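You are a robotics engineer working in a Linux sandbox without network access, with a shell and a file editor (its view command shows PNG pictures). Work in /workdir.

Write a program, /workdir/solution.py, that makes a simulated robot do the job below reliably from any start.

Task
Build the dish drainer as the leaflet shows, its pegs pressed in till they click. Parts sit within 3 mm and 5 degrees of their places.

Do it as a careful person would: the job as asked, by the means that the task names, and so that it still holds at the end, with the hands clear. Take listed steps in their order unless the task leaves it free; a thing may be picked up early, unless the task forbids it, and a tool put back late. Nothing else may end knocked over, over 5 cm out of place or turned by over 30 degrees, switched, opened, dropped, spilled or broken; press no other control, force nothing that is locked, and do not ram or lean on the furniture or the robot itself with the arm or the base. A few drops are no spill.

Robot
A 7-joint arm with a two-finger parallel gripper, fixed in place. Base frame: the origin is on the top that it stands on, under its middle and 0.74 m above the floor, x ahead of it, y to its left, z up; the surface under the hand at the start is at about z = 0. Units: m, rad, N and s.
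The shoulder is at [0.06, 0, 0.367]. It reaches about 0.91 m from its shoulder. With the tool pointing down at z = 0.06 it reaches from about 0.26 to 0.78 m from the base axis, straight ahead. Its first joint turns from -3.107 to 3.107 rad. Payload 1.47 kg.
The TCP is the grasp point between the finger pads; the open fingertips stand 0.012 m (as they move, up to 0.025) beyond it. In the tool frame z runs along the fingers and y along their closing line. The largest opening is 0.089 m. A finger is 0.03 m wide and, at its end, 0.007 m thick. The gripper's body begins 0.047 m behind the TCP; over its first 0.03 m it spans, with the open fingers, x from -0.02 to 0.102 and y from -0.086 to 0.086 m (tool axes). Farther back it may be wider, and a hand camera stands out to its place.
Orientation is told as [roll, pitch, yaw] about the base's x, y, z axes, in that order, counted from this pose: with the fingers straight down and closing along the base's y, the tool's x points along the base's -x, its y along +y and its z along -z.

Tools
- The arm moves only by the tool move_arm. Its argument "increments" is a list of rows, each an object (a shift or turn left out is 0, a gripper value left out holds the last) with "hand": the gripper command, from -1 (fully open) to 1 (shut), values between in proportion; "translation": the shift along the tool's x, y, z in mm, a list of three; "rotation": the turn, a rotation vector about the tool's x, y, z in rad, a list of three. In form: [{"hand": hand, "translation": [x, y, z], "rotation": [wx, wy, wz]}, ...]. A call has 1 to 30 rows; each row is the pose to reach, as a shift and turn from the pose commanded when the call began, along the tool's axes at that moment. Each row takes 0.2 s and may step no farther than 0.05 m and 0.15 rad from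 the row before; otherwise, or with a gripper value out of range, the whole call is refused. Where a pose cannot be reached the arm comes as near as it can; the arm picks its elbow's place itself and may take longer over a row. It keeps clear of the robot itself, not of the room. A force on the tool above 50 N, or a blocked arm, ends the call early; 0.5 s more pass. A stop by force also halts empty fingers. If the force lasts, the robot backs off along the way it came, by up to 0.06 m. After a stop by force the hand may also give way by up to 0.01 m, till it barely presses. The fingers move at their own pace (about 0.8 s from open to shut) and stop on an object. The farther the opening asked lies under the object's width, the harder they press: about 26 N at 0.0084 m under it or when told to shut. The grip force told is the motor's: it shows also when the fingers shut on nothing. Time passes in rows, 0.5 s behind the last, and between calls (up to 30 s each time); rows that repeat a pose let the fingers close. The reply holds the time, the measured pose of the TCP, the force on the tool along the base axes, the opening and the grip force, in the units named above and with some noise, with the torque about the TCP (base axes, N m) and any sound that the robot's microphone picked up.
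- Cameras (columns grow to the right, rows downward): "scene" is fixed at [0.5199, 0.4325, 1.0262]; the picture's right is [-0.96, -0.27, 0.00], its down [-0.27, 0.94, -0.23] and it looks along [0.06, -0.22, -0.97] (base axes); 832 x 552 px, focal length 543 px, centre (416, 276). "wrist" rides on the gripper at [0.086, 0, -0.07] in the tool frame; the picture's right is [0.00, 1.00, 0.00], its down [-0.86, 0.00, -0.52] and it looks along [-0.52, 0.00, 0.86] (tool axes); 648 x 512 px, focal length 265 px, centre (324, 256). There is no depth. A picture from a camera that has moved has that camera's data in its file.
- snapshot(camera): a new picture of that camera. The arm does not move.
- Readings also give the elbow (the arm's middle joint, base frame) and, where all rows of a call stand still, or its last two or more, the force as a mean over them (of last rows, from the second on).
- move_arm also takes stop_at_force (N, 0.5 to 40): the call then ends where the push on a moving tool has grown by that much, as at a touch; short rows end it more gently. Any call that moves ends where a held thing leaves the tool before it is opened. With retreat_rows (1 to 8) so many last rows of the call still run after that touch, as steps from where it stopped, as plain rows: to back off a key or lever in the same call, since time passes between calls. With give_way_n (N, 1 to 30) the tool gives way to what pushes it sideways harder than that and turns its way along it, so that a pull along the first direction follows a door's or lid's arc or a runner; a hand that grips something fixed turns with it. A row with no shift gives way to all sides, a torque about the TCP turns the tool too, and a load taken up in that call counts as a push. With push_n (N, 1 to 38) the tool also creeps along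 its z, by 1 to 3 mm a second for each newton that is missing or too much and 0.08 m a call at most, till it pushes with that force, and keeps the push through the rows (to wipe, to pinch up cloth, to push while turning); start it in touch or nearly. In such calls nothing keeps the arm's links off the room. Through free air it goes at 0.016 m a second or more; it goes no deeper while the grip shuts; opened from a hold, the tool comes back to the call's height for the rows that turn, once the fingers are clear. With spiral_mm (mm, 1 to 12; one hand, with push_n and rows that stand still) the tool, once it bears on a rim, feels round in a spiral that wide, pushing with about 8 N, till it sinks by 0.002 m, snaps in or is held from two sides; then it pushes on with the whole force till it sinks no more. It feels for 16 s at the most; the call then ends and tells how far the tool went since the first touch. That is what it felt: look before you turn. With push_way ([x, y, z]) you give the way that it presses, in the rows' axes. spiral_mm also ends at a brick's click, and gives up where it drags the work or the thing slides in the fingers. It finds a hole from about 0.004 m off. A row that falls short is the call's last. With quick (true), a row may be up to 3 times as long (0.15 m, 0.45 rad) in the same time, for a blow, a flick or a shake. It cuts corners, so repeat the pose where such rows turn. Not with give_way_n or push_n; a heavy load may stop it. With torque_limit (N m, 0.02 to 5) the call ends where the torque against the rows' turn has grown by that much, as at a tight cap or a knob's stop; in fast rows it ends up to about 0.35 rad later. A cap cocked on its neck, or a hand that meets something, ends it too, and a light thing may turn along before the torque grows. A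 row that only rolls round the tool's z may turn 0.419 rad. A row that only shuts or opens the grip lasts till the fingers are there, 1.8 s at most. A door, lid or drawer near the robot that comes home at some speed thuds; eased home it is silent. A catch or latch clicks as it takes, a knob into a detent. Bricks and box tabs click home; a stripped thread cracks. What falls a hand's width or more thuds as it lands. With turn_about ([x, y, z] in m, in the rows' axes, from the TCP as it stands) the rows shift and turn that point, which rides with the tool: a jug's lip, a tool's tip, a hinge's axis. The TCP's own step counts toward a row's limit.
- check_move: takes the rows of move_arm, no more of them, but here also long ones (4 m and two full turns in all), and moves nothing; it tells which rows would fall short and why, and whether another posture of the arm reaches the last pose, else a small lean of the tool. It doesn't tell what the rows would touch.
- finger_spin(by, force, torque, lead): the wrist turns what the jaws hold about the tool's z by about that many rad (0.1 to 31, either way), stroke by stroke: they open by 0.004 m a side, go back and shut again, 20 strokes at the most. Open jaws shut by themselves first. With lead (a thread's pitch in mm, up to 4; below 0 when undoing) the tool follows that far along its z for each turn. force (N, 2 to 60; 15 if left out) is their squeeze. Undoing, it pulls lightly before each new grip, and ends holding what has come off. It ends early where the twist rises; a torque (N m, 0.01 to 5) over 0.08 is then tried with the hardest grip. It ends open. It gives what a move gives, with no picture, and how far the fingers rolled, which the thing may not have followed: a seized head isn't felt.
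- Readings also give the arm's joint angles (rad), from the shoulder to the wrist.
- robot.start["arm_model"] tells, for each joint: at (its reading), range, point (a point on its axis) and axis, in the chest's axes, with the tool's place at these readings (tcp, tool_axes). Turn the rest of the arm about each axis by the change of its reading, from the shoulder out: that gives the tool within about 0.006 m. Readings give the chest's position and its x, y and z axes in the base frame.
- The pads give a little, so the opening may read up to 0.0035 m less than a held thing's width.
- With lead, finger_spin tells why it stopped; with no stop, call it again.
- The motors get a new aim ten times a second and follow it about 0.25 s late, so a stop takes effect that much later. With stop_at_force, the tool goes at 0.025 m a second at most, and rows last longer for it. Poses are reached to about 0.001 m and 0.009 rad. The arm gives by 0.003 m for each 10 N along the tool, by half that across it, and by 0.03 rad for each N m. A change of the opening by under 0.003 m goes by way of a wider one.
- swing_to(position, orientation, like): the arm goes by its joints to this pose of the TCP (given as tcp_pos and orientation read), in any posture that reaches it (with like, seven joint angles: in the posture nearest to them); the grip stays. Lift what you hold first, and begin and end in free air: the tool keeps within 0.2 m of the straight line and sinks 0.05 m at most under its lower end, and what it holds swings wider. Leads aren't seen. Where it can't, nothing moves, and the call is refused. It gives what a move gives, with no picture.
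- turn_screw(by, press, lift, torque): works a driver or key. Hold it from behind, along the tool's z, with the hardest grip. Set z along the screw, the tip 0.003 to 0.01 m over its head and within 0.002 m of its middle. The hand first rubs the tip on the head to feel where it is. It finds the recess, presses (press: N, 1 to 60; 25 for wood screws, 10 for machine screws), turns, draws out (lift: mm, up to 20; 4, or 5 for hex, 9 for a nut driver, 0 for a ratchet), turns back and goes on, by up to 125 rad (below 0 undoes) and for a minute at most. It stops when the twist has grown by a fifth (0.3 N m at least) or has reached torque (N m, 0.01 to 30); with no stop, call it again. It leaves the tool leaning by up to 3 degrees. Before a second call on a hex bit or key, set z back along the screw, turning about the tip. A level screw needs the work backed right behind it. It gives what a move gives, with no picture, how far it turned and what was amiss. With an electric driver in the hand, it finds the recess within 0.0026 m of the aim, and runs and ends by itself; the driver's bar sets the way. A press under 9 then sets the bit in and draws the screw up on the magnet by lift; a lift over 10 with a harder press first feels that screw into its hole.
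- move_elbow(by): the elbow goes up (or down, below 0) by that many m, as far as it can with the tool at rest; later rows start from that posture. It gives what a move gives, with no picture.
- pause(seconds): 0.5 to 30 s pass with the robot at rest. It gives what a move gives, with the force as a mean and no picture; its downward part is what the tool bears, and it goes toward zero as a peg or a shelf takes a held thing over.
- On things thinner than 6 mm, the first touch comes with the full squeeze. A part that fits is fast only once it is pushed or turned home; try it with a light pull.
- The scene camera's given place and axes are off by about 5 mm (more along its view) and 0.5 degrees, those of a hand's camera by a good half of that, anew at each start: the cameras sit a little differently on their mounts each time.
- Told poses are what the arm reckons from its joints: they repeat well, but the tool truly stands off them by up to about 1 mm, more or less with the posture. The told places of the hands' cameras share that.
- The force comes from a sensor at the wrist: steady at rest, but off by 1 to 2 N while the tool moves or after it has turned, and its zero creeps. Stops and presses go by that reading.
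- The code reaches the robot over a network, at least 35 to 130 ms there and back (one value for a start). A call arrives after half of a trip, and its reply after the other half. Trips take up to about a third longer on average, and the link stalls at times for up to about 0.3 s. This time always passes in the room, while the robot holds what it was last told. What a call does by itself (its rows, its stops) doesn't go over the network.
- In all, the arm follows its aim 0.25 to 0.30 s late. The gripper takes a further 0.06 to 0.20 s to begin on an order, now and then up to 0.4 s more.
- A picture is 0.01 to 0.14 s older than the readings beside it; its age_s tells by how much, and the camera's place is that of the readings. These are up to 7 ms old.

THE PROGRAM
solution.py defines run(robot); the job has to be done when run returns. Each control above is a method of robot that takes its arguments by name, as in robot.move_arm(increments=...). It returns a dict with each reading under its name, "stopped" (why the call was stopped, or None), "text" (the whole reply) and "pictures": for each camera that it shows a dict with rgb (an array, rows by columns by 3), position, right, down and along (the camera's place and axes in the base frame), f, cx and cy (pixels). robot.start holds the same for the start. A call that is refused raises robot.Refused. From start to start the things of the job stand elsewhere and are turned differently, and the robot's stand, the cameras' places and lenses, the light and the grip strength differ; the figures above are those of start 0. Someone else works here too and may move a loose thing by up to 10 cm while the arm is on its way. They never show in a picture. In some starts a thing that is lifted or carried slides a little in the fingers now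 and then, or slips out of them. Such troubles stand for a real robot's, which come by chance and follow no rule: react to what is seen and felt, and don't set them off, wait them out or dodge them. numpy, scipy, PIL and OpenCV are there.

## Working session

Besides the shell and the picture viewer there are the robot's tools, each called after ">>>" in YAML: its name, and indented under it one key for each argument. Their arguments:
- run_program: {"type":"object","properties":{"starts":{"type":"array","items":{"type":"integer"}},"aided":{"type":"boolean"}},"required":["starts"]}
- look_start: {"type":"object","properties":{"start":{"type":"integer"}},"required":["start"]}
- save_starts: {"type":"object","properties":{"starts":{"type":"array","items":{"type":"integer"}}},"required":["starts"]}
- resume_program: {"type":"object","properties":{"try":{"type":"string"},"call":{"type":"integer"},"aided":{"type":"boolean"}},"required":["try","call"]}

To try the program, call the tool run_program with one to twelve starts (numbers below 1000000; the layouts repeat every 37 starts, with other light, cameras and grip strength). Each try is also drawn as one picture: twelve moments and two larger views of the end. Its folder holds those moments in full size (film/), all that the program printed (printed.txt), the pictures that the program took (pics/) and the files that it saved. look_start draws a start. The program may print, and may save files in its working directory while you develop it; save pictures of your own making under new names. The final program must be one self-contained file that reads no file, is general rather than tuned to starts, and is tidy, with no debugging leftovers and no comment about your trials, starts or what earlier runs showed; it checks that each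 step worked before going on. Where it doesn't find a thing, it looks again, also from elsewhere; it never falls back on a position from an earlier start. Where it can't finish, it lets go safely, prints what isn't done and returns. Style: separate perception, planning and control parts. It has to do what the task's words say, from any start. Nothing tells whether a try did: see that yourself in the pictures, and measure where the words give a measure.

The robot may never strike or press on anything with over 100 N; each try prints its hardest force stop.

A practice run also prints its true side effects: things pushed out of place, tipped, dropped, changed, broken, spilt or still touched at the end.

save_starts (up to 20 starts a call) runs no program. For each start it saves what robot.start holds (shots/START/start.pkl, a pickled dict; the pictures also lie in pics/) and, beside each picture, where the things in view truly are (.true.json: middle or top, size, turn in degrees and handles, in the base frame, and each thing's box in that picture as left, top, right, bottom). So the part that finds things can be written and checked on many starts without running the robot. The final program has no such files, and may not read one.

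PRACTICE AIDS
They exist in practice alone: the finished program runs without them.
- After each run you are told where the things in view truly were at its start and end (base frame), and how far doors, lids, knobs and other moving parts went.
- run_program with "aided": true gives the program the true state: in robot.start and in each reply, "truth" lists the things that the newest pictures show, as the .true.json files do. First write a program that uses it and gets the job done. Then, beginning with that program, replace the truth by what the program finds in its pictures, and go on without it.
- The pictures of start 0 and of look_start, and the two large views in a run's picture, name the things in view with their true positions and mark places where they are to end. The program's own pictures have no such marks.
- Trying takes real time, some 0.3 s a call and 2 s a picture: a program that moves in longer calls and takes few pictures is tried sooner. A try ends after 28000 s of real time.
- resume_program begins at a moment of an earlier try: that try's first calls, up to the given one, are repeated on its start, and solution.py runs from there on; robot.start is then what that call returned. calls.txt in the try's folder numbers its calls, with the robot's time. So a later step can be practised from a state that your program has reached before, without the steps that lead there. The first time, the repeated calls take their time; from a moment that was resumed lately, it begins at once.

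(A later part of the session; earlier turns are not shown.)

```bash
        up = scene.base.pose[:3, 2]

        def tool_at(height):
            pose = nearest_twin(part.shape, scene.seat_pose(seat), goal)
            return shifted(pose, height * up) @ inverse(part.pose) @ arm.pose

        def height():
            return (arm.pose @ grip)[2, 3] - scene.seat_pose(seat)[2, 3]

        self.travel(tool_at(seat.entry + 14 * MM), part)
        scene.follow_base(self.measure_in_hand(part), part)
        grip, seated = inverse(arm.pose) @ part.pose, tool_at(0)
        arm.settle(shifted(seated, (seat.entry + 4 * MM) * up))
        arm.feel(shifted(seated, -1 * MM * up), 8)
        if height() > 1.5 * MM:
            arm.press(-up, 25 if part.shape is PEG else 12, 4 if height() > seat.entry - 5 * MM else None)
        part.pose = arm.pose @ grip
        return height() < 2.5 * MM

    def let_go(self, part, grasp):
        self.arm.open(release_opening(grasp))
        self.arm.move(backed_off(self.arm.pose, grasp.depth + Planner.HOVER), step=0.02)

    def seat_part(self, part, seat, grasp, goal):
        self.take(part, grasp)
        for _ in range(3):
            if self.insert(part, seat, goal):
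                break
            grip = inverse(self.arm.pose) @ part.pose
            self.arm.feel(shifted(self.arm.pose, (seat.entry + 8 * MM) * Z), 35)
            part.pose = self.arm.pose @ grip
        self.let_go(part, grasp)
        views = [self.look()]
        self.scene.follow_base(views, part)
        part.pose = nearest_twin(part.shape, self.scene.seat_pose(seat), part.pose)
        score = refit(part, views, self.scene.others(part), freedom((0.7, 0.7, 3), 1.5), self.scene.random)
        if score < Scene.LIKELY or not self.scene.sits_in(part, seat):
            raise Trouble(f"the {part.shape.name} is not seated")

    # ---- the steps of the leaflet

    def next_move(self, shape):
        """Seats the handiest loose part, in the open seat that is farthest from it."""
        scene = self.scene
        for part in sorted(scene.loose_parts(shape), key=lambda part: np.linalg.norm(part.middle - scene.base.middle)):
            for seat in sorted(scene.open_seats(shape), key=lambda seat: -np.linalg.norm(scene.seat_pose(seat)[:3, 3] - part.middle)):
                plan = self.planner.pick_and_place(part, scene.seat_pose(seat), self.shunned)
                if plan:
                    return self.seat_part(part, seat, *plan)
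        raise Trouble(f"no {shape.name} can be taken")

    def back_away(self):
        self.arm.open(min(FULL_OPENING, self.arm.opening + 12 * MM))
        self.arm.feel(backed_off(self.arm.pose, 0.04), 25)

    def do_step(self, shape):
        troubles = 0
        while troubles < 5:
            try:
                if troubles:
                    self.back_away()
                    self.survey_again()
                while self.scene.open_seats(shape):
                    self.next_move(shape)
                self.inspect()
                if not self.scene.open_seats(shape):
                    return
            except Trouble as trouble:
                print(f"{shape.name}s: {trouble}")
            troubles += 1

    def build(self):
        self.first_survey()
        for shape in STEPS:
            self.do_step(shape)


def run(robot):
    Builder(robot).build()
E
cat > /workdir/dev/hooks.py <<'E'
# ---------------------------------------------------------------- development hooks
import sys as _sys, time as _time, pickle as _pickle, traceback as _tb, builtins as _bi
_L=open('log.txt','w'); _T0=_time.process_time(); _S={'truth':[],'n':0,'t':0,'calls':0}
_NM={'rail':'slotted rail','fin':'plate fin','pot':'cutlery pot','peg':'cup peg','base':'drainer base'}
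def _log(*a): _bi.print('%5.1f c%d cpu%3.0f'%(_S['t'],_S['calls'],_time.process_time()-_T0),*a,file=_L,flush=True)
def print(*a): _log('PRINT',*a); _bi.print(*a)
def _p(T): return '%s %s'%(np.round(T[:3,3]*1000,1).tolist(),np.round(rotvec_of(T[:3,:3])/DEG,1).tolist())
def _err(b):
    c=[t for t in _S['truth'] if t['name']==_NM.get(b.shape.name)]
    if not c: return ''
    t=min(c,key=lambda t:np.linalg.norm(b.middle-t['centre']))
    return 'err %s tilt %.1f/%s'%(np.round((b.middle-t['centre'])*1000,1).tolist(),math.degrees(math.acos(min(1,b.pose[2,2]))),t['tilt'])
class _Robot:
    def __init__(s,r): s.r=r; s.start=r.start; s.Refused=r.Refused
    def __getattr__(s,n):
        def f(**k):
            r=getattr(s.r,n)(**k); _S['calls']+=1
            if r.get('truth'): _S['truth']=r['truth']
            if 't' in r and r['t'] is not None: _S['t']=r['t']
            if n=='snapshot': _S['n']+=1; _S['pic']=r['pictures']
            elif n!='check_move':
                ex=[l[:110] for l in r['text'].split('\n') if not l.startswith(('t:','tcp_pos','orient','ft_','wrist_t','width','gripper_f','joint','elbow','chest','mean'))]
                _log('   .',n[:5],len(k.get('increments',[])),{a:b for a,b in k.items() if a in('stop_at_force','push_n','spiral_mm','give_way_n')} or '',r['tcp_pos'],'F',r['ft_force'],'w',r['width'],r['gripper_force'],'q',[round(x,2) for x in r['joint angles'][2:]],*ex)
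            return r
        return f
_views=[]
def _wrap(owner,name,after,before=None):
    f=owner[name] if isinstance(owner,dict) else getattr(owner,name)
    def g(*a,**k):
        if before: before(*a,**k)
        r=f(*a,**k)
        if after: after(r,*a,**k)
        return r
    if isinstance(owner,dict): owner[name]=g
    else: setattr(owner,name,g)
def _onlook(v,arm,m):
    v.n=len(_views); _views.append(dict(pic=_S['pic']['wrist'],tool=v.tool,w=arm.opening,truth=_S['truth'],call=_S['calls']))
_wrap(Arm,'look',_onlook)
_events=[]
def _state(sc): return dict(mount=sc.mount.error,bodies=[(b.shape.name,b.pose) for b in sc.others() if b is not None],clutter=sc.clutter)
def _pre_refit(b,views,others,*a,**k): _S['pre']=b.pose
def _onrefit(r,b,views,others,leeway,*a,**k):
    d=inverse(_S['pre'])@b.pose
    _events.append(('refit',[v.n for v in views],b.shape.name,_S['pre'],b.pose,[(o.shape.name,o.pose) for o in others],views[0].mount.error,leeway))
    _log('REFIT e%d'%(len(_events)-1),_sys._getframe(2).f_code.co_name,b.shape.name,'%.2f'%r,'d',np.round((b.middle-apply(_S['pre'],b.shape.middle))*1000,1).tolist(),np.round(rotvec_of(d[:3,:3])/DEG,1).tolist(),_err(b))
_wrap(globals(),'refit',_onrefit,_pre_refit)
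_wrap(Scene,'follow_base',lambda r,s,*a,**k:_log('base %.2f'%r,_p(s.base.pose)))
_wrap(Scene,'calibrate',lambda r,s,*a:_log('CALIB',r,_p(s.base.pose),'mount',_p(s.mount.error)))
def _onfind(r,s,views,*a,**k):
    _events.append(('find',[v.n for v in views],_state(s)))
    _log('FOUND e%d'%(len(_events)-1),{sh.name:s.missing(sh) for sh in STEPS if s.missing(sh)})
    key=[(id(b),b.pose.tobytes()) for b in s.parts]
    if key!=_S.get('key'):
        al={(t['name'],tuple(t['centre'])):t for v in views for t in _views[v.n]['truth']}; keep=_S['truth']; _S['truth']=list(al.values())
        for b in s.parts: _log('     ',b.shape.name,'%.2f'%likeness(b,views,s.others(b)),np.round(b.middle*1000).tolist(),_err(b))
        _S['truth']=keep
    _S['key']=key
_wrap(Scene,'find_parts',_onfind)
def _onplan(r,pl,part,goal,*a,**k):
    _events.append(('plan',_state(pl.scene),part.shape.name,part.pose,goal))
    if not r: return _log('NOPLAN e%d'%(len(_events)-1),part.shape.name,_p(part.pose))
    g=r[0]; yl=lambda T:(lambda y,l:(round(y/DEG),np.round(l[:2]/DEG).tolist()))(*pl.kinematics.yaw_and_lean(T))
    _log('PLAN e%d'%(len(_events)-1),part.shape.name,np.round(part.middle*1000).tolist(),'hold',np.round(g.hold[:3,3]*1000).tolist(),'depth %.0f cant %.0f open %.0f'%(g.depth/MM,g.cant/DEG,g.opening/MM),'pick',yl(part.pose@g.entry),'place',yl(r[1]@g.hold))
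_wrap(Planner,'pick_and_place',_onplan)
def _oninspect(r,b):
    out=[]
    for s in SEATS:
        for p in b.scene.parts:
            if b.scene.sits_in(p,s,0.02,0.3):
                o,a=misfit(p,b.scene.seat_pose(s)); out.append('%s%s/%.1f'%(p.shape.name,np.round(o*1000,1).tolist(),a/DEG))
    _log('INSPECT',*out)
_wrap(Builder,'inspect',_oninspect)
_wrap(Builder,'insert',lambda r,b,p,s,*a,**k:_log('INSERT',r,np.round(misfit(p,b.scene.seat_pose(s))[0]*1000,1).tolist(),'clicked',b.arm.clicked))
_run=run
def run(robot):
    try: _run(_Robot(robot))
    except Exception: _log(_tb.format_exc()); _bi.print(_tb.format_exc()[-600:])
    finally: _log('END'); _pickle.dump((_views,_events,{k:v for k,v in robot.start.items() if k!='pictures'}),open('dump.pkl','wb'))
E
cat > /tmp/t8.py <<'E'
from dv import *
import dv
k=Kinematics(dv._s)
for by in (-0.02,0.13):
    B=nominal(by); sc=Scene(); sc.base=B[0]; sc.parts=B[1:]; sc.note_holders(); pl=Planner(k,sc)
    cur=tool_pose((0.55,by,0.2),math.pi)
    for shape in STEPS:
        while sc.open_seats(shape):
            part=min(sc.loose_parts(shape),key=lambda p:np.linalg.norm(p.middle-sc.base.middle))
            seat=max(sc.open_seats(shape),key=lambda s:np.linalg.norm(sc.seat_pose(s)[:3,3]-part.middle))
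            t=time.time(); r=pl.pick_and_place(part,sc.seat_pose(seat)); t1=time.time()-t
            if not r: print('NO',shape.name,part.middle); part.pose=sc.seat_pose(seat); continue
            g,goal=r; yl=lambda T:(lambda y,l:(round(y/DEG),np.round(l[:2]/DEG).tolist()))(*k.yaw_and_lean(T))
            t=time.time()
            h=backed_off(part.pose@g.entry,g.depth+0.018); r1=pl.route(cur,h,g.opening)
            a=shifted(part.pose@g.entry,0.028*Z); pk=yl(a); part.pose=a@inverse(g.hold)
            r2=pl.route(a,shifted(goal,(seat.entry+0.014)*Z)@g.hold,g.width,part)
            print(shape.name,np.round(g.hold[:3,3]*1000),'d %.0f cant %.0f open %.0f'%(g.depth/MM,g.cant/DEG,g.opening/MM),pk,yl(goal@g.hold),'h %.3f %d %.3f %d'%(r1[0][2,3],len(r1),r2[0][2,3],len(r2)),'t %.1f %.1f'%(t1,time.time()-t))
            part.pose=goal; cur=backed_off(goal@g.hold,g.depth+0.018)
E
/workdir/dev/py /tmp/t8.py
```

```text
rail [ 0.  0. 31.] d 22 cant 0 open 38 (90, [0.0, 0.0]) (180, [0.0, 0.0]) h 0.200 3 0.080 3 t 0.5 0.2
rail [17.  0. 31.] d 22 cant -13 open 44 (90, [0.0, 13.0]) (180, [0.0, 0.0]) h 0.094 3 0.104 3 t 0.9 0.3
fin [ 0.  0. 64.] d 30 cant 0 open 17 (90, [0.0, 0.0]) (90, [0.0, 0.0]) h 0.129 3 0.141 3 t 0.3 0.2
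fin [ 0.  0. 64.] d 30 cant 0 open 17 (90, [0.0, 0.0]) (90, [0.0, 0.0]) h 0.147 3 0.141 3 t 0.3 0.3
fin [ 0.  0. 73.] d 21 cant 8 open 20 (90, [0.0, -8.0]) (90, [0.0, 0.0]) h 0.147 3 0.150 3 t 0.6 0.3
fin [ 0.  0. 79.] d 15 cant 16 open 22 (90, [0.0, -16.0]) (90, [0.0, 0.0]) h 0.147 3 0.156 3 t 1.2 0.3
fin [ 0.  0. 79.] d 15 cant 23 open 24 (90, [0.0, -23.0]) (90, [0.0, 0.0]) h 0.147 3 0.156 3 t 1.6 0.3
pot [-0.  0. 73.] d 44 cant 0 open 82 (165, [8.0, 31.0]) (135, [23.0, 23.0]) h 0.147 3 0.120 3 t 1.9 0.3
peg [ 0.  0. 85.] d 44 cant 0 open 32 (195, [0.0, 0.0]) (180, [0.0, 0.0]) h 0.167 3 0.138 3 t 1.3 0.3
peg [ 0.  0. 85.] d 44 cant 0 open 32 (210, [0.0, 0.0]) (180, [0.0, 0.0]) h 0.170 3 0.138 3 t 1.1 0.2
peg [ 0.  0. 85.] d 44 cant 0 open 32 (210, [0.0, 0.0]) (180, [0.0, 0.0]) h 0.170 3 0.138 3 t 1.0 0.2
peg [ 1.  0. 85.] d 44 cant 0 open 32 (210, [-6.0, 10.0]) (180, [0.0, 12.0]) h 0.170 3 0.138 3 t 1.1 0.2
peg [ 1.  1. 85.] d 44 cant 0 open 32 (225, [-16.0, 16.0]) (195, [-6.0, 21.0]) h 0.169 3 0.138 3 t 1.3 0.2
rail [ 0.  0. 31.] d 22 cant 0 open 38 (270, [0.0, 0.0]) (180, [0.0, 0.0]) h 0.200 3 0.080 3 t 0.5 0.2
rail [51.  0. 31.] d 22 cant 0 open 38 (90, [0.0, 0.0]) (180, [0.0, 0.0]) h 0.094 3 0.104 3 t 0.4 0.3
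fin [ 0.  0. 64.] d 30 cant 0 open 17 (270, [0.0, 0.0]) (270, [0.0, 0.0]) h 0.129 3 0.141 3 t 0.3 0.3
fin [ 0.  0. 64.] d 30 cant -4 open 19 (270, [0.0, -4.0]) (270, [0.0, 0.0]) h 0.147 3 0.141 3 t 0.3 0.3
fin [  0. -20.  73.] d 21 cant -8 open 20 (270, [0.0, -8.0]) (270, [0.0, 0.0]) h 0.147 3 0.150 3 t 0.7 0.3
fin [ 0.  0. 79.] d 15 cant -20 open 23 (270, [0.0, -20.0]) (270, [0.0, 0.0]) h 0.147 3 0.156 3 t 1.6 0.3
fin [ 0.  0. 79.] d 15 cant -29 open 26 (270, [0.0, -29.0]) (270, [0.0, 0.0]) h 0.147 3 0.156 3 t 2.3 0.4
pot [-0. -0. 73.] d 44 cant 0 open 82 (210, [-11.0, 19.0]) (225, [-16.0, 16.0]) h 0.147 3 0.120 3 t 1.6 0.3
peg [ 0.  0. 85.] d 44 cant 0 open 32 (210, [0.0, 0.0]) (195, [0.0, 0.0]) h 0.155 3 0.138 3 t 1.0 0.2
peg [ 0.  0. 85.] d 44 cant 0 open 32 (225, [0.0, 0.0]) (195, [0.0, 0.0]) h 0.170 3 0.138 3 t 1.0 0.2
peg [ 0.  0. 85.] d 44 cant 0 open 32 (225, [0.0, 0.0]) (210, [0.0, 0.0]) h 0.170 3 0.138 3 t 1.0 0.2
peg [ 0.  0. 85.] d 44 cant 0 open 32 (240, [0.0, 0.0]) (210, [0.0, 0.0]) h 0.170 3 0.138 3 t 1.0 0.2
peg [ 0.  0. 85.] d 44 cant 0 open 32 (240, [0.0, 0.0]) (210, [0.0, 0.0]) h 0.170 3 0.138 3 t 1.0 0.2
```

```bash
cd /workdir; ls; ls src dev runs; wc -l src/*.py; cat src/00_head.py src/10_kit.py src/15_hand.py
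```

```text
dev
pics
runs
shots
solution.py
src
start0
dev:
__pycache__
build.py
dv.py
exp1.py
exp2.py
hooks.py
kin.py
lib0.py
mont.py
py
sol.py
vis.py

runs:
003_start0
004_start0
005_start0
006_start0
007_start1
007_start10
007_start11
007_start12
007_start13
007_start14
007_start16
007_start3
007_start4
007_start5
007_start8
007_start9
008_start15
008_start2
008_start20
008_start24
008_start27
008_start28
008_start43
008_start7

src:
00_head.py
10_kit.py
15_hand.py
20_vision.py
25_search.py
28_scene.py
40_plan.py
60_control.py
80_job.py
  103 src/00_head.py
  215 src/10_kit.py
   27 src/15_hand.py
  201 src/20_vision.py
  151 src/25_search.py
  137 src/28_scene.py
  257 src/40_plan.py
  103 src/60_control.py
  183 src/80_job.py
 1377 total
"""Builds the dish drainer: rails on their studs, fins in the slots, pot in its ring, pegs clicked home.

The file has five parts: geometry, the kit (shapes and seats of the parts), perception (fits
those shapes to pictures of the wrist camera), planning (grasps and paths) and control.
"""
import functools
import itertools
import math

import cv2
import numpy as np
from scipy.spatial.transform import Rotation

# ======================================================================================
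# Geometry: poses are 4 x 4 matrices, lengths are in m
# ======================================================================================

MM = 0.001
DEG = math.pi / 180
X, Y, Z = np.eye(3)
FINGERS_DOWN = np.diag([-1.0, 1.0, -1.0])


def unit(v):
    return v / np.maximum(np.linalg.norm(v, axis=-1, keepdims=True), 1e-12)


def turn(rotvec):
    return Rotation.from_rotvec(rotvec).as_matrix()


def rotvec_of(rotation):
    return Rotation.from_matrix(rotation).as_rotvec()


def turn_between(a, b):
    """The smallest rotation that takes direction a to direction b."""
    axis = np.cross(a, b)
    return turn(unit(axis) * math.atan2(np.linalg.norm(axis), np.dot(a, b)))


def angle_between(a, b):
    return math.atan2(np.linalg.norm(np.cross(a, b)), np.dot(a, b))


def frame(position=(0, 0, 0), rotation=np.eye(3)):
    pose = np.eye(4)
    pose[:3, :3], pose[:3, 3] = rotation, position
    return pose


def inverse(pose):
    return frame(-pose[:3, :3].T @ pose[:3, 3], pose[:3, :3].T)


def apply(pose, points):
    return np.asarray(points) @ pose[:3, :3].T + pose[:3, 3]


def shifted(pose, offset):
    return frame(pose[:3, 3] + offset, pose[:3, :3])


def turned(pose, rotation, pivot):
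    return frame(pivot + rotation @ (pose[:3, 3] - pivot), rotation @ pose[:3, :3])


def box(x, y, z):
    """A box as its lower and upper corner, from three ranges in mm."""
    return np.sort(np.array([x, y, z], float), axis=1).T * MM


def box_distance(boxes, points):
    """Signed distance of each point from the nearest box."""
    out = np.maximum(boxes[:, None, 0] - points, points - boxes[:, None, 1])
    return (np.linalg.norm(np.maximum(out, 0), axis=2) + np.minimum(out.max(axis=2), 0)).min(axis=0)


def box_corners(boxes):
    return np.array([corner for low, high in boxes for corner in itertools.product(*zip(low, high))])


def box_skin(boxes, spacing):
    """Points on the surfaces of boxes."""
    skins = []
    for low, high in boxes:
        counts = np.ceil((high - low) / spacing).astype(int)
        index = np.indices(counts + 1).reshape(3, -1).T
        index = index[((index == 0) | (index == counts)).any(axis=1)]
        skins.append(low + index / counts * (high - low))
    return np.concatenate(skins)


def boxes_block(boxes, eye, points, shrink):
    """Tells for each point whether a box, made smaller by shrink, stands between it and the eye."""
    span = points - eye
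    span = np.where(np.abs(span) < 1e-9, 1e-9, span)
    low = (boxes[:, None, 0] + shrink - eye) / span
    high = (boxes[:, None, 1] - shrink - eye) / span
    enter, leave = np.minimum(low, high).max(axis=2), np.maximum(low, high).min(axis=2)
    return ((enter < leave) & (enter < 1) & (leave > 0)).any(axis=0)


# ======================================================================================
# The kit: shapes (given in mm, z up as assembled) and where each part belongs on the base
# ======================================================================================

EDGE_SPACING = 4.0


def edge_rows(points, along, face_a, face_b, radius=0.0):
    """Edge samples: place, direction, the normals of the two faces, radius of a round side."""
    columns = [np.broadcast_to(c, points.shape) for c in (points * MM, along, face_a, face_b)]
    return np.column_stack(columns + [np.full(len(points), radius * MM)])


def line_edge(start, end, face_a, face_b, radius=0.0):
    start, end = np.array(start, float), np.array(end, float)
    count = round(np.linalg.norm(end - start) / EDGE_SPACING)
    share = (np.arange(count)[:, None] + 0.5) / max(count, 1)
    return edge_rows(start + share * (end - start), unit(end - start), face_a, face_b, radius)


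def circle_edge(x, y, z, radius, face=Z, wall=False):
    """A circle on a face; with wall it also shows from the side, as the rim of a cylinder."""
    count = max(12, round(2 * math.pi * radius / EDGE_SPACING))
    angles = np.arange(count) * 2 * math.pi / count
    out = np.column_stack([np.cos(angles), np.sin(angles), np.zeros(count)])
    return edge_rows(np.array([x, y, z]) + radius * out, np.cross(Z, out), face, out if wall else face)


def round_sides(x, y, low, high, radius):
    """The two outlines of an upright cylinder, which move round it with the eye."""
    return np.vstack([line_edge((x, y, low), (x, y, high), 0 * Z, 0 * Z, r) for r in (radius, -radius)])


def prism_edges(outline, u, v, low, high):
    """Edges of an anticlockwise outline in the plane (u, v), drawn out along u x v."""
    w = np.cross(u, v)
    corners = np.array(outline, float) @ np.array([u, v])
    ahead = np.roll(corners, -1, axis=0)
    walls = np.cross(unit(ahead - corners), w)
    rows = []
    for i, (start, end) in enumerate(zip(corners, ahead)):
        rows += [line_edge(start + h * w, end + h * w, side * w, walls[i]) for h, side in ((low, -1), (high, 1))]
        if np.cross(walls[i - 1], walls[i]) @ w > 0.5:
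            rows.append(line_edge(start + low * w, start + high * w, walls[i - 1], walls[i]))
    return np.vstack(rows)


def arc(x, y, radius, first, last):
    steps = max(2, round(radius * abs(last - first) * DEG / EDGE_SPACING))
    return [(x + radius * math.cos(a), y + radius * math.sin(a)) for a in np.linspace(first, last, steps + 1) * DEG]


def round_boxes(x, y, low, high, radius):
    """Three crossed boxes that fill a cylinder."""
    return [box((x - a * radius, x + a * radius), (y - b * radius, y + b * radius), (low, high))
            for a, b in ((0.96, 0.3), (0.71, 0.71), (0.3, 0.96))]


class Shape:
    """What a thing looks like (edges, coloured spots) and what room it takes (boxes).

    The first spot is the one that searches go by; rests are the ways in which it can lie;
    small boxes can be bumped into but hide nothing.
    """

    def __init__(self, name, boxes, edges=(), spots=(), symmetry=1, rests=(), small=()):
        self.name, self.symmetry = name, symmetry
        self.boxes = np.array(boxes)
        self.skin = box_skin([*boxes, *small], 5 * MM)
        self.bounds = np.array([[self.skin.min(axis=0), self.skin.max(axis=0)]])
        self.middle = self.bounds[0].mean(axis=0)
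        self.edges = np.vstack(edges) if len(edges) else None
        self.spots = np.array([spot[1:] for spot in spots], float).reshape(-1, 3) * MM
        self.colours = np.array([spot[0] for spot in spots], int)
        self.rests = [turn(rotvec) for rotvec in rests]


TEAL, WOOD, WHITE = range(3)
ROUND = 0
UPRIGHT = 0 * Z

BOARD_THICKNESS = 8 * MM
BASE_THICKNESS = 15
SOCKETS = [(x, 74) for x in (116, 58, 0, -58, -116)]
SOCKET_HEIGHT = 16
RING = (-110, -40)
RING_HEIGHT = 10
RAIL_ROWS = (-71, 9)
RAIL_MIDDLE = 40
STUD_OFFSET = 92
STUD_HEIGHT = 12
SLOTS = (-68, -34, 0, 34, 68)
SLOT_FLOOR = 12


def base_shape():
    outline = [point for quarter, (x, y) in enumerate(((1, 1), (-1, 1), (-1, -1), (1, -1)))
               for point in arc(148.6 * x, 98.7 * y, 3, 90 * quarter, 90 * quarter + 90)]
    edges = [prism_edges(outline, X, Y, -BASE_THICKNESS, -1.2), circle_edge(*RING, RING_HEIGHT, 33.9),
             circle_edge(*RING, RING_HEIGHT - 2, 29.6)]
    boxes = [box((-152, 152), (-102, 102), (-BASE_THICKNESS, -0.6))]
    for x, y in SOCKETS:
        edges += [circle_edge(x, y, SOCKET_HEIGHT, 11.9), circle_edge(x, y, SOCKET_HEIGHT - 1.3, 7.3)]
        boxes += round_boxes(x, y, -2, SOCKET_HEIGHT - 1.3, 12)
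    small = [box((x - 3, x + 3), (y - 3, y + 3), (0, RING_HEIGHT)) for x, y in arc(*RING, 32, 0, 360)[::2]]
    small += [box((x - 4, x + 4), (y - 4, y + 4), (0, STUD_HEIGHT)) for y in RAIL_ROWS
              for x in (RAIL_MIDDLE - STUD_OFFSET, RAIL_MIDDLE + STUD_OFFSET)]
    spots = [(WHITE, x, y, 0) for x in (0, -70, 70, -140, 140) for y in (0, -45, 45, -93, 95)]
    return Shape("base", boxes, edges, spots, rests=[UPRIGHT], small=small)


def rail_shape():
    outline = [(-104, 0), (104, 0), (104, 12), (82.8, 12), (82.8, 28)]
    for x in SLOTS[::-1]:
        outline += [(x + 5, 28), (x + 3.2, 26.2), (x + 3.2, 12), (x - 3.2, 12), (x - 3.2, 26.2), (x - 5, 28)]
    outline += [(-82.8, 28), (-82.8, 12), (-104, 12)]
    edges = [prism_edges(outline, X, Z, -11, 11)]
    edges += [circle_edge(x, 0, z, 4.4, face) for x in (-STUD_OFFSET, STUD_OFFSET) for z, face in ((12, Z), (0, -Z))]
    walls = [-82.8] + [x + side for x in SLOTS for side in (-3.4, 3.4)] + [82.8]
    boxes = [box((-104, 104), (-11, 11), (0, 12))] + [box(walls[i:i + 2], (-11, 11), (10, 28)) for i in range(0, 12, 2)]
    spots = [(WOOD, x, 0, 7) for x in (0, -51, 51, -100, 100)] + [(WOOD, x, 0, 21) for x in (-77, -51, -17, 17, 51, 77)]
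    return Shape("rail", boxes, edges, spots, 2, [UPRIGHT, X * 90 * DEG, X * 180 * DEG])


def fin_shape():
    outline = [(-62, 0), (-28.3, 0), (-28.3, -5), (-25.3, -8), (25.3, -8), (28.3, -5), (28.3, 0), (62, 0)]
    outline += arc(46, 53.5, 16, 0, 90) + arc(-32, 39.5, 30, 90, 180)
    boxes = [box((-3, 3), span, heights) for span, heights in
             (((-62, 62), (0, 44)), ((-54, 60), (0, 60)), ((-37, 49), (0, 69.5)), ((-28, 28), (-8, 2)))]
    spots = [(TEAL, 0, y, z) for y in (0, -23, 25, -46, 51) for z in (42, 22, 60)]
    return Shape("fin", boxes, [prism_edges(outline, Y, Z, -2.9, 2.9)], spots, 1, [UPRIGHT, Y * 90 * DEG, -Y * 90 * DEG])


def pot_shape():
    edges = [circle_edge(0, 0, 95, 29, wall=True), circle_edge(0, 0, 95, 26), circle_edge(0, 0, 0, 29, -Z, wall=True),
             round_sides(0, 0, 0, 95, 29.1)]
    spots = [(TEAL, x, y, z) for x, y in ((0, 0), (22, 0), (0, 22), (-22, 0), (0, -22)) for z in (48, 15, 82)]
    return Shape("pot", round_boxes(0, 0, 0, 95, 29), edges, spots, ROUND, [UPRIGHT, X * 90 * DEG])


def peg_shape():
    edges = [round_sides(0, 0, 2, 75, 6.9), round_sides(0, 0, 75, 88, 7.8), circle_edge(0, 0, 92, 3.9, wall=True),
             circle_edge(0, 0, 88, 7.8, wall=True), circle_edge(0, 0, 75, 7.8, -Z, wall=True), circle_edge(0, 0, 1, 6.5, -Z, wall=True)]
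    spots = [(TEAL, 0, 0, z) for z in (84, 81, 87)] + [(WOOD, 0, 0, z) for z in (25, 40, 55)]
    boxes = round_boxes(0, 0, 0, 75, 7) + round_boxes(0, 0, 75, 90, 7.8)
    return Shape("peg", boxes, edges, spots, ROUND, [UPRIGHT, X * 90 * DEG])


BASE, RAIL, FIN, POT, PEG = base_shape(), rail_shape(), fin_shape(), pot_shape(), peg_shape()


COMB = Shape("comb", [box((-13, 13), (side * 33, side * 51), (-9, 15)) for side in (-1, 1)])
PEG_HOLDER = Shape("peg holder", round_boxes(0, 0, 0, 14, 12))
HOLDERS = {FIN: COMB, PEG: PEG_HOLDER}
STEPS = {RAIL: 2, FIN: 5, POT: 1, PEG: 5}


class Seat:
    """A part's place in the base's frame; entry is how far above it the part first meets its guide."""

    def __init__(self, shape, place, entry):
        self.shape, self.pose, self.entry = shape, frame(np.array(place) * MM), entry * MM


SEATS = ([Seat(RAIL, (RAIL_MIDDLE, y, 0), STUD_HEIGHT) for y in RAIL_ROWS]
         + [Seat(FIN, (RAIL_MIDDLE + x, sum(RAIL_ROWS) / 2, SLOT_FLOOR), 16) for x in SLOTS]
         + [Seat(POT, (*RING, 0), RING_HEIGHT)]
         + [Seat(PEG, (x, y, 0.5), SOCKET_HEIGHT) for x, y in SOCKETS])


class Body:
    """A shape at a pose in the robot's base frame."""

    def __init__(self, shape, pose):
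        self.shape, self.pose = shape, pose

    @property
    def middle(self):
        return apply(self.pose, self.shape.middle)

    def skin(self):
        return apply(self.pose, self.shape.skin)

    def distance(self, points):
        return box_distance(self.shape.boxes, apply(inverse(self.pose), points))

    def hides(self, eye, points, shrink):
        back = inverse(self.pose)
        eye, points = apply(back, eye), apply(back, points)
        hidden = boxes_block(self.shape.bounds, eye, points, min(shrink, 0))
        if hidden.any():
            hidden[hidden] = boxes_block(self.shape.boxes, eye, points[hidden], shrink)
        return hidden

    def overlaps(self, other):
        return (other.distance(self.skin()) < 0.5 * MM).mean() > 0.25


def nearest_twin(shape, pose, like):
    """Of the poses in which a shape looks just as in this one, the one turned most like another."""
    own = pose[:3, :3].T @ like[:3, :3]
    spin = math.atan2(own[1, 0] - own[0, 1], own[0, 0] + own[1, 1])
    if shape.symmetry != ROUND:
        sector = 2 * math.pi / shape.symmetry
        spin = round(spin / sector) * sector
    return pose @ frame(rotation=turn(Z * spin))


def misfit(body, pose):
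    """How far a body is off a pose: the shift of its middle in that pose's axes, and the angle."""
    off = inverse(nearest_twin(body.shape, pose, body.pose)) @ body.pose
    shift = pose[:3, :3].T @ (body.middle - apply(pose, body.shape.middle))
    return shift, np.linalg.norm(rotvec_of(off[:3, :3]))


FULL_OPENING = 0.0888


def fingertip_reach(opening):
    """How far the fingertips stand beyond the TCP; they swing forward as they close."""
    return math.sqrt(0.055 ** 2 - (opening / 2 - 0.009) ** 2) - 0.030


def finger_boxes(opening):
    """Pads, fingers and links in the tool frame."""
    half, tip = opening / 2 / MM, fingertip_reach(opening) / MM
    boxes = []
    for side in (-1, 1):
        boxes += [box((-16, 16), (side * half, side * (half + 7.5)), (tip - 11, tip)),
                  box((-16, 16), (side * half, side * (half + 12.5)), (tip - 45, tip - 10)),
                  box((-14, 14), (side * (half + 2), side * (half + 22)), (tip - 58, tip - 40)),
                  box((-9, 9), (side * (half + 2), side * (half + 36)), (-47, tip - 54)),
                  box((-9, 9), (side * half, side * (54 + 0.72 * half)), (-60, -37))]
    return boxes


HOUSING = [box((-23, 23), (-55, 55), (-65, -47)), box((-38, 38), (-55, 55), (-160, -62)),
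           box((-56, -30), (-19, 19), (-126, -87)), box((76, 112), (-16, 16), (-104, -64)),
           box((30, 105), (-14, 14), (-150, -90))]
WRIST = [box((-48, 48), (-48, 48), (-300, -160))]
```

```bash
cd /workdir; cat src/20_vision.py src/25_search.py
```

```text
# ======================================================================================
# Perception
# ======================================================================================

DIRECTIONS = 8


class View:
    """One picture of the wrist camera, with the maps that the searches and fits read."""

    def __init__(self, picture, tool, opening, mount):
        axes = np.column_stack([picture[key] for key in ("right", "down", "along")])
        self.told = frame(picture["position"], Rotation.from_matrix(axes).as_matrix())
        self.tool, self.mount = tool, mount
        self.f = float(picture["f"])
        self.centre = np.array([picture["cx"], picture["cy"]], float) - 0.5
        self.rgb = cv2.GaussianBlur(np.asarray(picture["rgb"], np.float32), (0, 0), 0.7)
        self.size = np.array(self.rgb.shape[1::-1])
        self.tensor = self._edge_tensor()
        self.free = self._beside_hand(opening)
        self.colours = self._colour_maps()

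    @property
    def pose(self):
        return self.told @ self.mount.error

    def project(self, points):
        """Pixels of points in the base frame, and the same points in the camera's frame."""
        local = apply(inverse(self.pose), points)
        return self.pixels(local), local

    def pixels(self, local):
        return local[..., :2] * (self.f / np.maximum(local[..., 2:], 0.005)) + self.centre

    def cells(self, pixels):
        """Flat indices of pixels into the maps; those outside land on the border, which isn't free."""
        u = np.clip(pixels[..., 0] + 0.5, 0, self.size[0] - 1).astype(np.int32)
        v = np.clip(pixels[..., 1] + 0.5, 0, self.size[1] - 1).astype(np.int32)
        return v * self.size[0] + u

    def _edge_tensor(self):
        dx = cv2.Scharr(self.rgb, cv2.CV_32F, 1, 0) / 32
        dy = cv2.Scharr(self.rgb, cv2.CV_32F, 0, 1) / 32
        level = cv2.GaussianBlur(self.rgb.mean(axis=2), (0, 0), 4) + 25
        return np.dstack([(dx * dx - dy * dy).mean(axis=2), 2 * (dx * dy).mean(axis=2), level])

    def _colour_maps(self):
        """How teal, wooden and white each pixel looks, from 0 to 1."""
        red, green, blue = self.rgb.reshape(-1, 3).T
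        teal = ramp((green - red) / (green + red + 20), 0.10, 0.20)
        wood = ramp((red - blue) / (red + blue + 20), 0.12, 0.22) * ramp(red - green, 0, 5)
        white = ramp(green / np.percentile(green, 97), 0.55, 0.75) * (1 - np.maximum(teal, wood))
        return np.array([teal, wood, white])

    def nearness(self):
        """For each of several directions, how near each pixel is to an edge that runs that way."""
        maps = []
        for angle in np.arange(DIRECTIONS) * 2 * math.pi / DIRECTIONS:
            across = -self.tensor[..., 0] * math.cos(angle) - self.tensor[..., 1] * math.sin(angle)
            aligned = ramp(across / (np.hypot(self.tensor[..., 0], self.tensor[..., 1]) + 1e-6), 0.6, 0.9)
            strength = edge_weight(np.sqrt(np.maximum(across, 0)) / self.tensor[..., 2]) * aligned
            maps.append(cv2.GaussianBlur(cv2.dilate(strength, np.ones((3, 3), np.uint8)), (0, 0), 1.5).ravel())
        return np.array(maps, np.float32)

    def _beside_hand(self, opening):
        free = np.zeros(self.rgb.shape[:2], np.uint8)
        free[3:-3, 3:-3] = 1
        for part in finger_boxes(opening) + HOUSING[:2]:
            pixels, _ = self.project(apply(self.tool, box_corners([part])))
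            cv2.fillConvexPoly(free, cv2.convexHull(np.clip(pixels, -4000, 4000).astype(np.int32)), 0)
        return cv2.erode(free, np.ones((5, 5), np.uint8)).ravel().astype(bool)

    def edges_across(self, pixels, normals, reach, keep=3):
        """The strongest edges within reach along each normal: offsets in pixels, and weights."""
        steps = np.arange(-reach - 1, reach + 1.1, 0.5)
        where = (pixels[:, None] + steps[:, None] * normals[:, None]).astype(np.float32)
        tensor = cv2.remap(self.tensor, where[..., 0], where[..., 1], cv2.INTER_CUBIC, borderMode=cv2.BORDER_REPLICATE)
        nx, ny = normals[:, :1], normals[:, 1:]
        slope = np.sqrt(np.maximum(tensor[..., 0] * (nx * nx - ny * ny) + tensor[..., 1] * 2 * nx * ny, 0))
        before, here, after = slope[:, :-2], slope[:, 1:-1], slope[:, 2:]
        peak = (here > before) & (here >= after) & self.free[self.cells(where[:, 1:-1])]
        weight = np.where(peak, edge_weight(here / tensor[:, 1:-1, 2]), 0)
        offset = steps[1:-1] + 0.25 * (after - before) / np.maximum(2 * here - before - after, 1e-6)
        best = np.argsort(-weight, axis=1)[:, :keep]
        weight = np.take_along_axis(weight, best, 1)
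        return np.where(weight > 0, np.take_along_axis(offset, best, 1), 0), weight


def ramp(values, low, high):
    return np.clip((values - low) / (high - low), 0, 1)


def edge_weight(contrast):
    """From 0 for grain and texture to 1 for a clear edge."""
    return contrast ** 3 / (contrast ** 3 + 0.03 ** 3)


class Mount:
    """How the wrist camera truly sits, relative to its told place."""

    def __init__(self):
        self.error = np.eye(4)


def outline_samples(shape, eyes, rows=slice(None)):
    """Edge points of a shape as seen from eyes (in its own frame), and whether they face them."""
    edges = shape.edges[rows]
    points, along, face_a, face_b, radius = edges[:, 0:3], edges[:, 3:6], edges[:, 6:9], edges[:, 9:12], edges[:, 12:]
    sight = eyes[..., None, :] - points
    facing = ((sight * face_a).sum(axis=-1) >= 0) | ((sight * face_b).sum(axis=-1) >= 0)
    if radius.any():
        points = points + radius * unit(np.cross(along, sight))
    return np.broadcast_to(points, sight.shape), along, facing


class Trace:
    """The edges of a body that show in a view, paired with the picture's edges near them."""

    def __init__(self, body, view, others, reach):
        self.body, self.view = body, view
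        eye = view.pose[:3, 3]
        points, along, facing = outline_samples(body.shape, apply(inverse(body.pose), eye))
        world = apply(body.pose, points)
        pixels, local = view.project(world)
        step = view.project(apply(body.pose, points + along * MM))[0] - pixels
        length = np.linalg.norm(step, axis=1)
        shows = facing & view.free[view.cells(pixels)] & (local[:, 2] > 0.02) & (length * local[:, 2] > 0.25 * MM * view.f)
        index = np.flatnonzero(shows)
        for blocker, shrink in [(body, 0.8 * MM)] + [(other, -0.5 * MM) for other in others]:
            index = index[~blocker.hides(eye, world[index], shrink)]
        self.index, self.points, self.pixels = index, points[index], pixels[index]
        self.normals = unit(step[index]) @ np.array([[0.0, 1.0], [-1.0, 0.0]])
        self.share = np.minimum(length[index] * EDGE_SPACING / 5, 1)
        self.offsets, self.weights = np.zeros((2, 0, 1))
        if len(index):
            self.offsets, self.weights = view.edges_across(self.pixels, self.normals, reach)

    def support(self, blur=0.9):
        """How much of the outline lies on edges of the picture, and how much of it shows."""
        on_edge = (self.weights * np.exp(-0.5 * (self.offsets / blur) ** 2)).max(axis=1)
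        return on_edge @ self.share, self.share.sum()

    def equations(self, blur):
        """Misses in pixels, their weights and their slopes by a shift and turn of body and camera."""
        view, camera = self.view, self.view.pose
        world = apply(self.body.pose, self.points)
        pixels, local = view.project(world)
        misses = ((pixels - self.pixels) * self.normals).sum(axis=1)[:, None] - self.offsets
        belief = self.weights * np.exp(-0.5 * (misses / blur) ** 2)
        belief /= belief.sum(axis=1, keepdims=True) + 0.25
        weight = belief.sum(axis=1)
        miss = (belief * misses).sum(axis=1) / np.maximum(weight, 1e-12)
        depth = local[:, 2:]
        slope = np.hstack([self.normals, -(self.normals * local[:, :2] / depth).sum(axis=1, keepdims=True)]) * view.f / depth
        push = slope @ camera[:3, :3].T
        by_body = np.hstack([push, np.cross(world - self.body.middle, push)])
        return miss, weight * self.share, by_body, -np.hstack([slope, np.cross(local, slope)])


def freedom(shift, swing, axes=np.eye(3)):
    """How far a body may be from its guess: spreads in mm along and in degrees about the axes."""
    basis = np.zeros((6, 6))
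    basis[:3, :3] = axes * np.multiply(shift, MM)
    basis[3:, 3:] = axes * np.multiply(swing, DEG)
    return basis


def fit(body, views, others, leeway, reach=6, mount=None):
    """Moves the body (and the camera's mount, if given) till its edges lie on those of the views."""
    basis = np.zeros((12, 12))
    basis[:6, :6] = leeway
    if mount:
        basis[6:, 6:] = freedom(3, 0.35)
    guess, pivot, state = body.pose, body.middle, np.zeros(12)
    seat = mount.error if mount else None
    blurs = [0.8, 0.8]
    while blurs[0] < reach / 2.5:
        blurs.insert(0, blurs[0] * 1.7)
    for blur in blurs:
        traces = [Trace(body, view, others, math.ceil(2.5 * blur)) for view in views]
        for _ in range(4):
            normal, right = np.eye(12), -state
            for trace in traces:
                miss, weight, by_body, by_camera = trace.equations(blur)
                slopes = np.hstack([by_body, by_camera]) @ basis
                weighted = slopes.T * (weight / (1 + blur ** 2))
                normal, right = normal + weighted @ slopes, right - weighted @ miss
            state = state + np.linalg.solve(normal, right)
            change = basis @ state
            body.pose = shifted(turned(guess, turn(change[3:6]), pivot), change[:3])
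            if mount:
                mount.error = seat @ frame(change[6:9], turn(change[9:]))


def edge_support(body, views, others):
    """The share of the body's visible outline that lies on edges of the pictures."""
    found, shown = np.sum([Trace(body, view, others, 3).support() for view in views], axis=0)
    return found / (shown + 5)


def colour_support(body, views, others):
    """The share of the body's visible spots that have the colour they should."""
    spots, found, shown = apply(body.pose, body.shape.spots), 0, 0
    for view in views:
        cells = view.cells(view.project(spots)[0])
        shows = view.free[cells]
        for other in others:
            shows = shows & ~other.hides(view.pose[:3, 3], spots, 0)
        found, shown = found + view.colours[body.shape.colours, cells] @ shows, shown + shows.sum()
    return (found + 0.7) / (shown + 1)


def likeness(body, views, others):
    return edge_support(body, views, others) * colour_support(body, views, others)


class Guesses:
    """Many poses of one shape, scored together against pictures."""

    def __init__(self, shape, places, rotations):
        self.shape, self.places, self.rotations = shape, places, rotations

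    def take(self, index):
        return Guesses(self.shape, self.places[index], self.rotations[index])

    def best(self, scores, count):
        return self.take(np.argsort(-scores)[:count])

    def body(self, i):
        return Body(self.shape, frame(self.places[i] - self.rotations[i] @ self.shape.spots[0], self.rotations[i]))

    def _seen_from(self, view, points):
        """Batches of the guesses that lie in a view: indices, rotations and origins in its frame."""
        pixels, places = view.project(self.places)
        inside = (np.abs(pixels - view.centre) < view.size * 0.56).all(axis=1) & (places[:, 2] < 0.55)
        batch = 200000 // points
        inside = np.flatnonzero(inside)
        for index in (inside[i:i + batch] for i in range(0, len(inside), batch)):
            rotations = view.pose[:3, :3].T @ self.rotations[index]
            yield index, rotations.transpose(0, 2, 1), places[index] - rotations @ self.shape.spots[0]

    def colour_scores(self, views):
        found, shown = np.zeros((2, len(self.places)))
        for view in views:
            for index, back, origins in self._seen_from(view, len(self.shape.spots)):
                cells = view.cells(view.pixels(self.shape.spots @ back + origins[:, None]))
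                found[index] += (view.colours[self.shape.colours, cells] * view.free[cells]).sum(axis=1)
                shown[index] += view.free[cells].sum(axis=1)
        return found / (shown + 0.1 * len(self.shape.spots))

    def edge_scores(self, views, samples):
        rows = np.linspace(0, len(self.shape.edges) - 1, min(samples, len(self.shape.edges))).astype(int)
        found, shown = np.zeros((2, len(self.places)))
        for view in views:
            for index, back, origins in self._seen_from(view, len(rows)):
                points, along, facing = outline_samples(self.shape, -(back @ origins[..., None])[..., 0], rows)
                local, along = points @ back + origins[:, None], along @ back
                run = along[..., :2] * local[..., 2:] - local[..., :2] * along[..., 2:]
                way = np.rint(np.arctan2(run[..., 1], run[..., 0]) * DIRECTIONS / math.pi).astype(int) % DIRECTIONS
                cells = view.cells(view.pixels(local))
                shows = facing & view.free[cells]
                found[index] += (view.nearness[way, cells] * shows).sum(axis=1)
                shown[index] += shows.sum(axis=1)
        return found / (shown + 0.25 * len(rows))

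    def scores(self, views, samples):
        return self.colour_scores(views) * self.edge_scores(views, samples)

    def leaders(self, scores, count, spacing=12 * MM):
        """The best guesses that differ clearly from each other."""
        chosen, left = [], np.argsort(-scores)
        spots = self.places[:, None] + (self.shape.spots - self.shape.spots[0]) @ self.rotations.transpose(0, 2, 1)
        while len(left) and len(chosen) < count:
            chosen.append(left[0])
            apart = np.linalg.norm(spots[left, :, None] - spots[left[0]], axis=3).min(axis=2).max(axis=1)
            left = left[apart > spacing]
        return self.take(np.array(chosen, int))

    def polished(self, views, random, rounds=(1.0, 0.7, 0.4), tries=60):
        """Each guess moved to the best of many small random changes, several times over."""
        now = self
        for scale in rounds if len(self.places) else ():
            many = now.take(np.repeat(np.arange(len(now.places)), tries))
            changes = random.normal(size=(len(many.places), 6)) * scale
            changes[::tries] = 0
            many = Guesses(self.shape, many.places + changes[:, :3] * 2.5 * MM, turn(changes[:, 3:] * 4 * DEG) @ many.rotations)
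            now = many.take(many.scores(views, 60).reshape(-1, tries).argmax(axis=1) + np.arange(len(now.places)) * tries)
        return now


def coloured_places(points, colour, views, known):
    """The points that have a colour in the pictures and that no known body accounts for."""
    for body in known:
        near = np.flatnonzero(np.linalg.norm(points - body.middle, axis=1) < 0.2)
        points = np.delete(points, near[body.distance(points[near]) < 1.5 * MM], axis=0)
    right, wrong = np.zeros((2, len(points)))
    for view in views:
        cells = view.cells(view.project(points)[0])
        right += view.colours[colour, cells] * view.free[cells]
        wrong += (1 - view.colours[colour, cells]) * view.free[cells]
    keep = np.flatnonzero((right > 0.7) & (right > 0.4 * wrong))
    points, right, wrong = points[keep], *np.zeros((2, len(keep)))
    for view in views:
        cells = view.cells(view.project(points)[0])
        shows = view.free[cells]
        for body in known:
            index = np.flatnonzero(shows)
            shows[index] = ~body.hides(view.pose[:3, 3], points[index], 0)
        right += view.colours[colour, cells] * shows
        wrong += (1 - view.colours[colour, cells]) * shows
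    return points[(right > 0.7) & (right > 2.5 * wrong)]


def near_edges(points, views):
    """The points that show near clear edges, as those inside a thing do and those of a bare top don't."""
    near, shown = np.zeros((2, len(points)))
    for view in views:
        contrast = np.sqrt(np.hypot(view.tensor[..., 0], view.tensor[..., 1])) / view.tensor[..., 2]
        busy = cv2.dilate(ramp(contrast, 0.05, 0.09), np.ones((17, 17), np.uint8)).ravel()
        cells = view.cells(view.project(points)[0])
        near, shown = near + busy[cells] * view.free[cells], shown + view.free[cells]
    return points[near > 0.75 * shown]


def work_area(spacing):
    """A level grid over all that lies within the arm's reach."""
    grid = np.mgrid[0.1:0.97:spacing, -0.6:0.6:spacing, 0:1].reshape(3, -1).T
    return grid[np.linalg.norm(grid, axis=1) < 0.97]


def resting_guesses(shape, rest, level, views, known):
    """Poses of a shape that lies on a level in one of its steady ways."""
    height = level - ((shape.skin - shape.spots[0]) @ rest[2]).min()
    places = work_area(10 * MM if shape is BASE else 4 * MM) + height * Z
    places = coloured_places(places, shape.colours[0], views, known)
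    if shape.colours[0] == WOOD:
        places = near_edges(places, views)
    span = 360 if shape.symmetry == 1 or rest[2, 2] ** 2 < 0.5 else 180 if shape.symmetry == 2 else 1
    rotations = turn(np.outer(np.arange(0, span, 5) * DEG, Z)) @ rest
    return Guesses(shape, np.repeat(places, len(rotations), axis=0), np.tile(rotations, (len(places), 1, 1)))


def shortlist(guesses, views, count):
    """Narrows many guesses down to a few, with ever more thorough scores."""
    colour = guesses.colour_scores(views)
    guesses = guesses.best(colour, min(40000, (colour > 0.55).sum()))
    guesses = guesses.best(guesses.scores(views, 24), 5000)
    scores = guesses.scores(views, 100)
    return guesses.leaders(scores, count)
```

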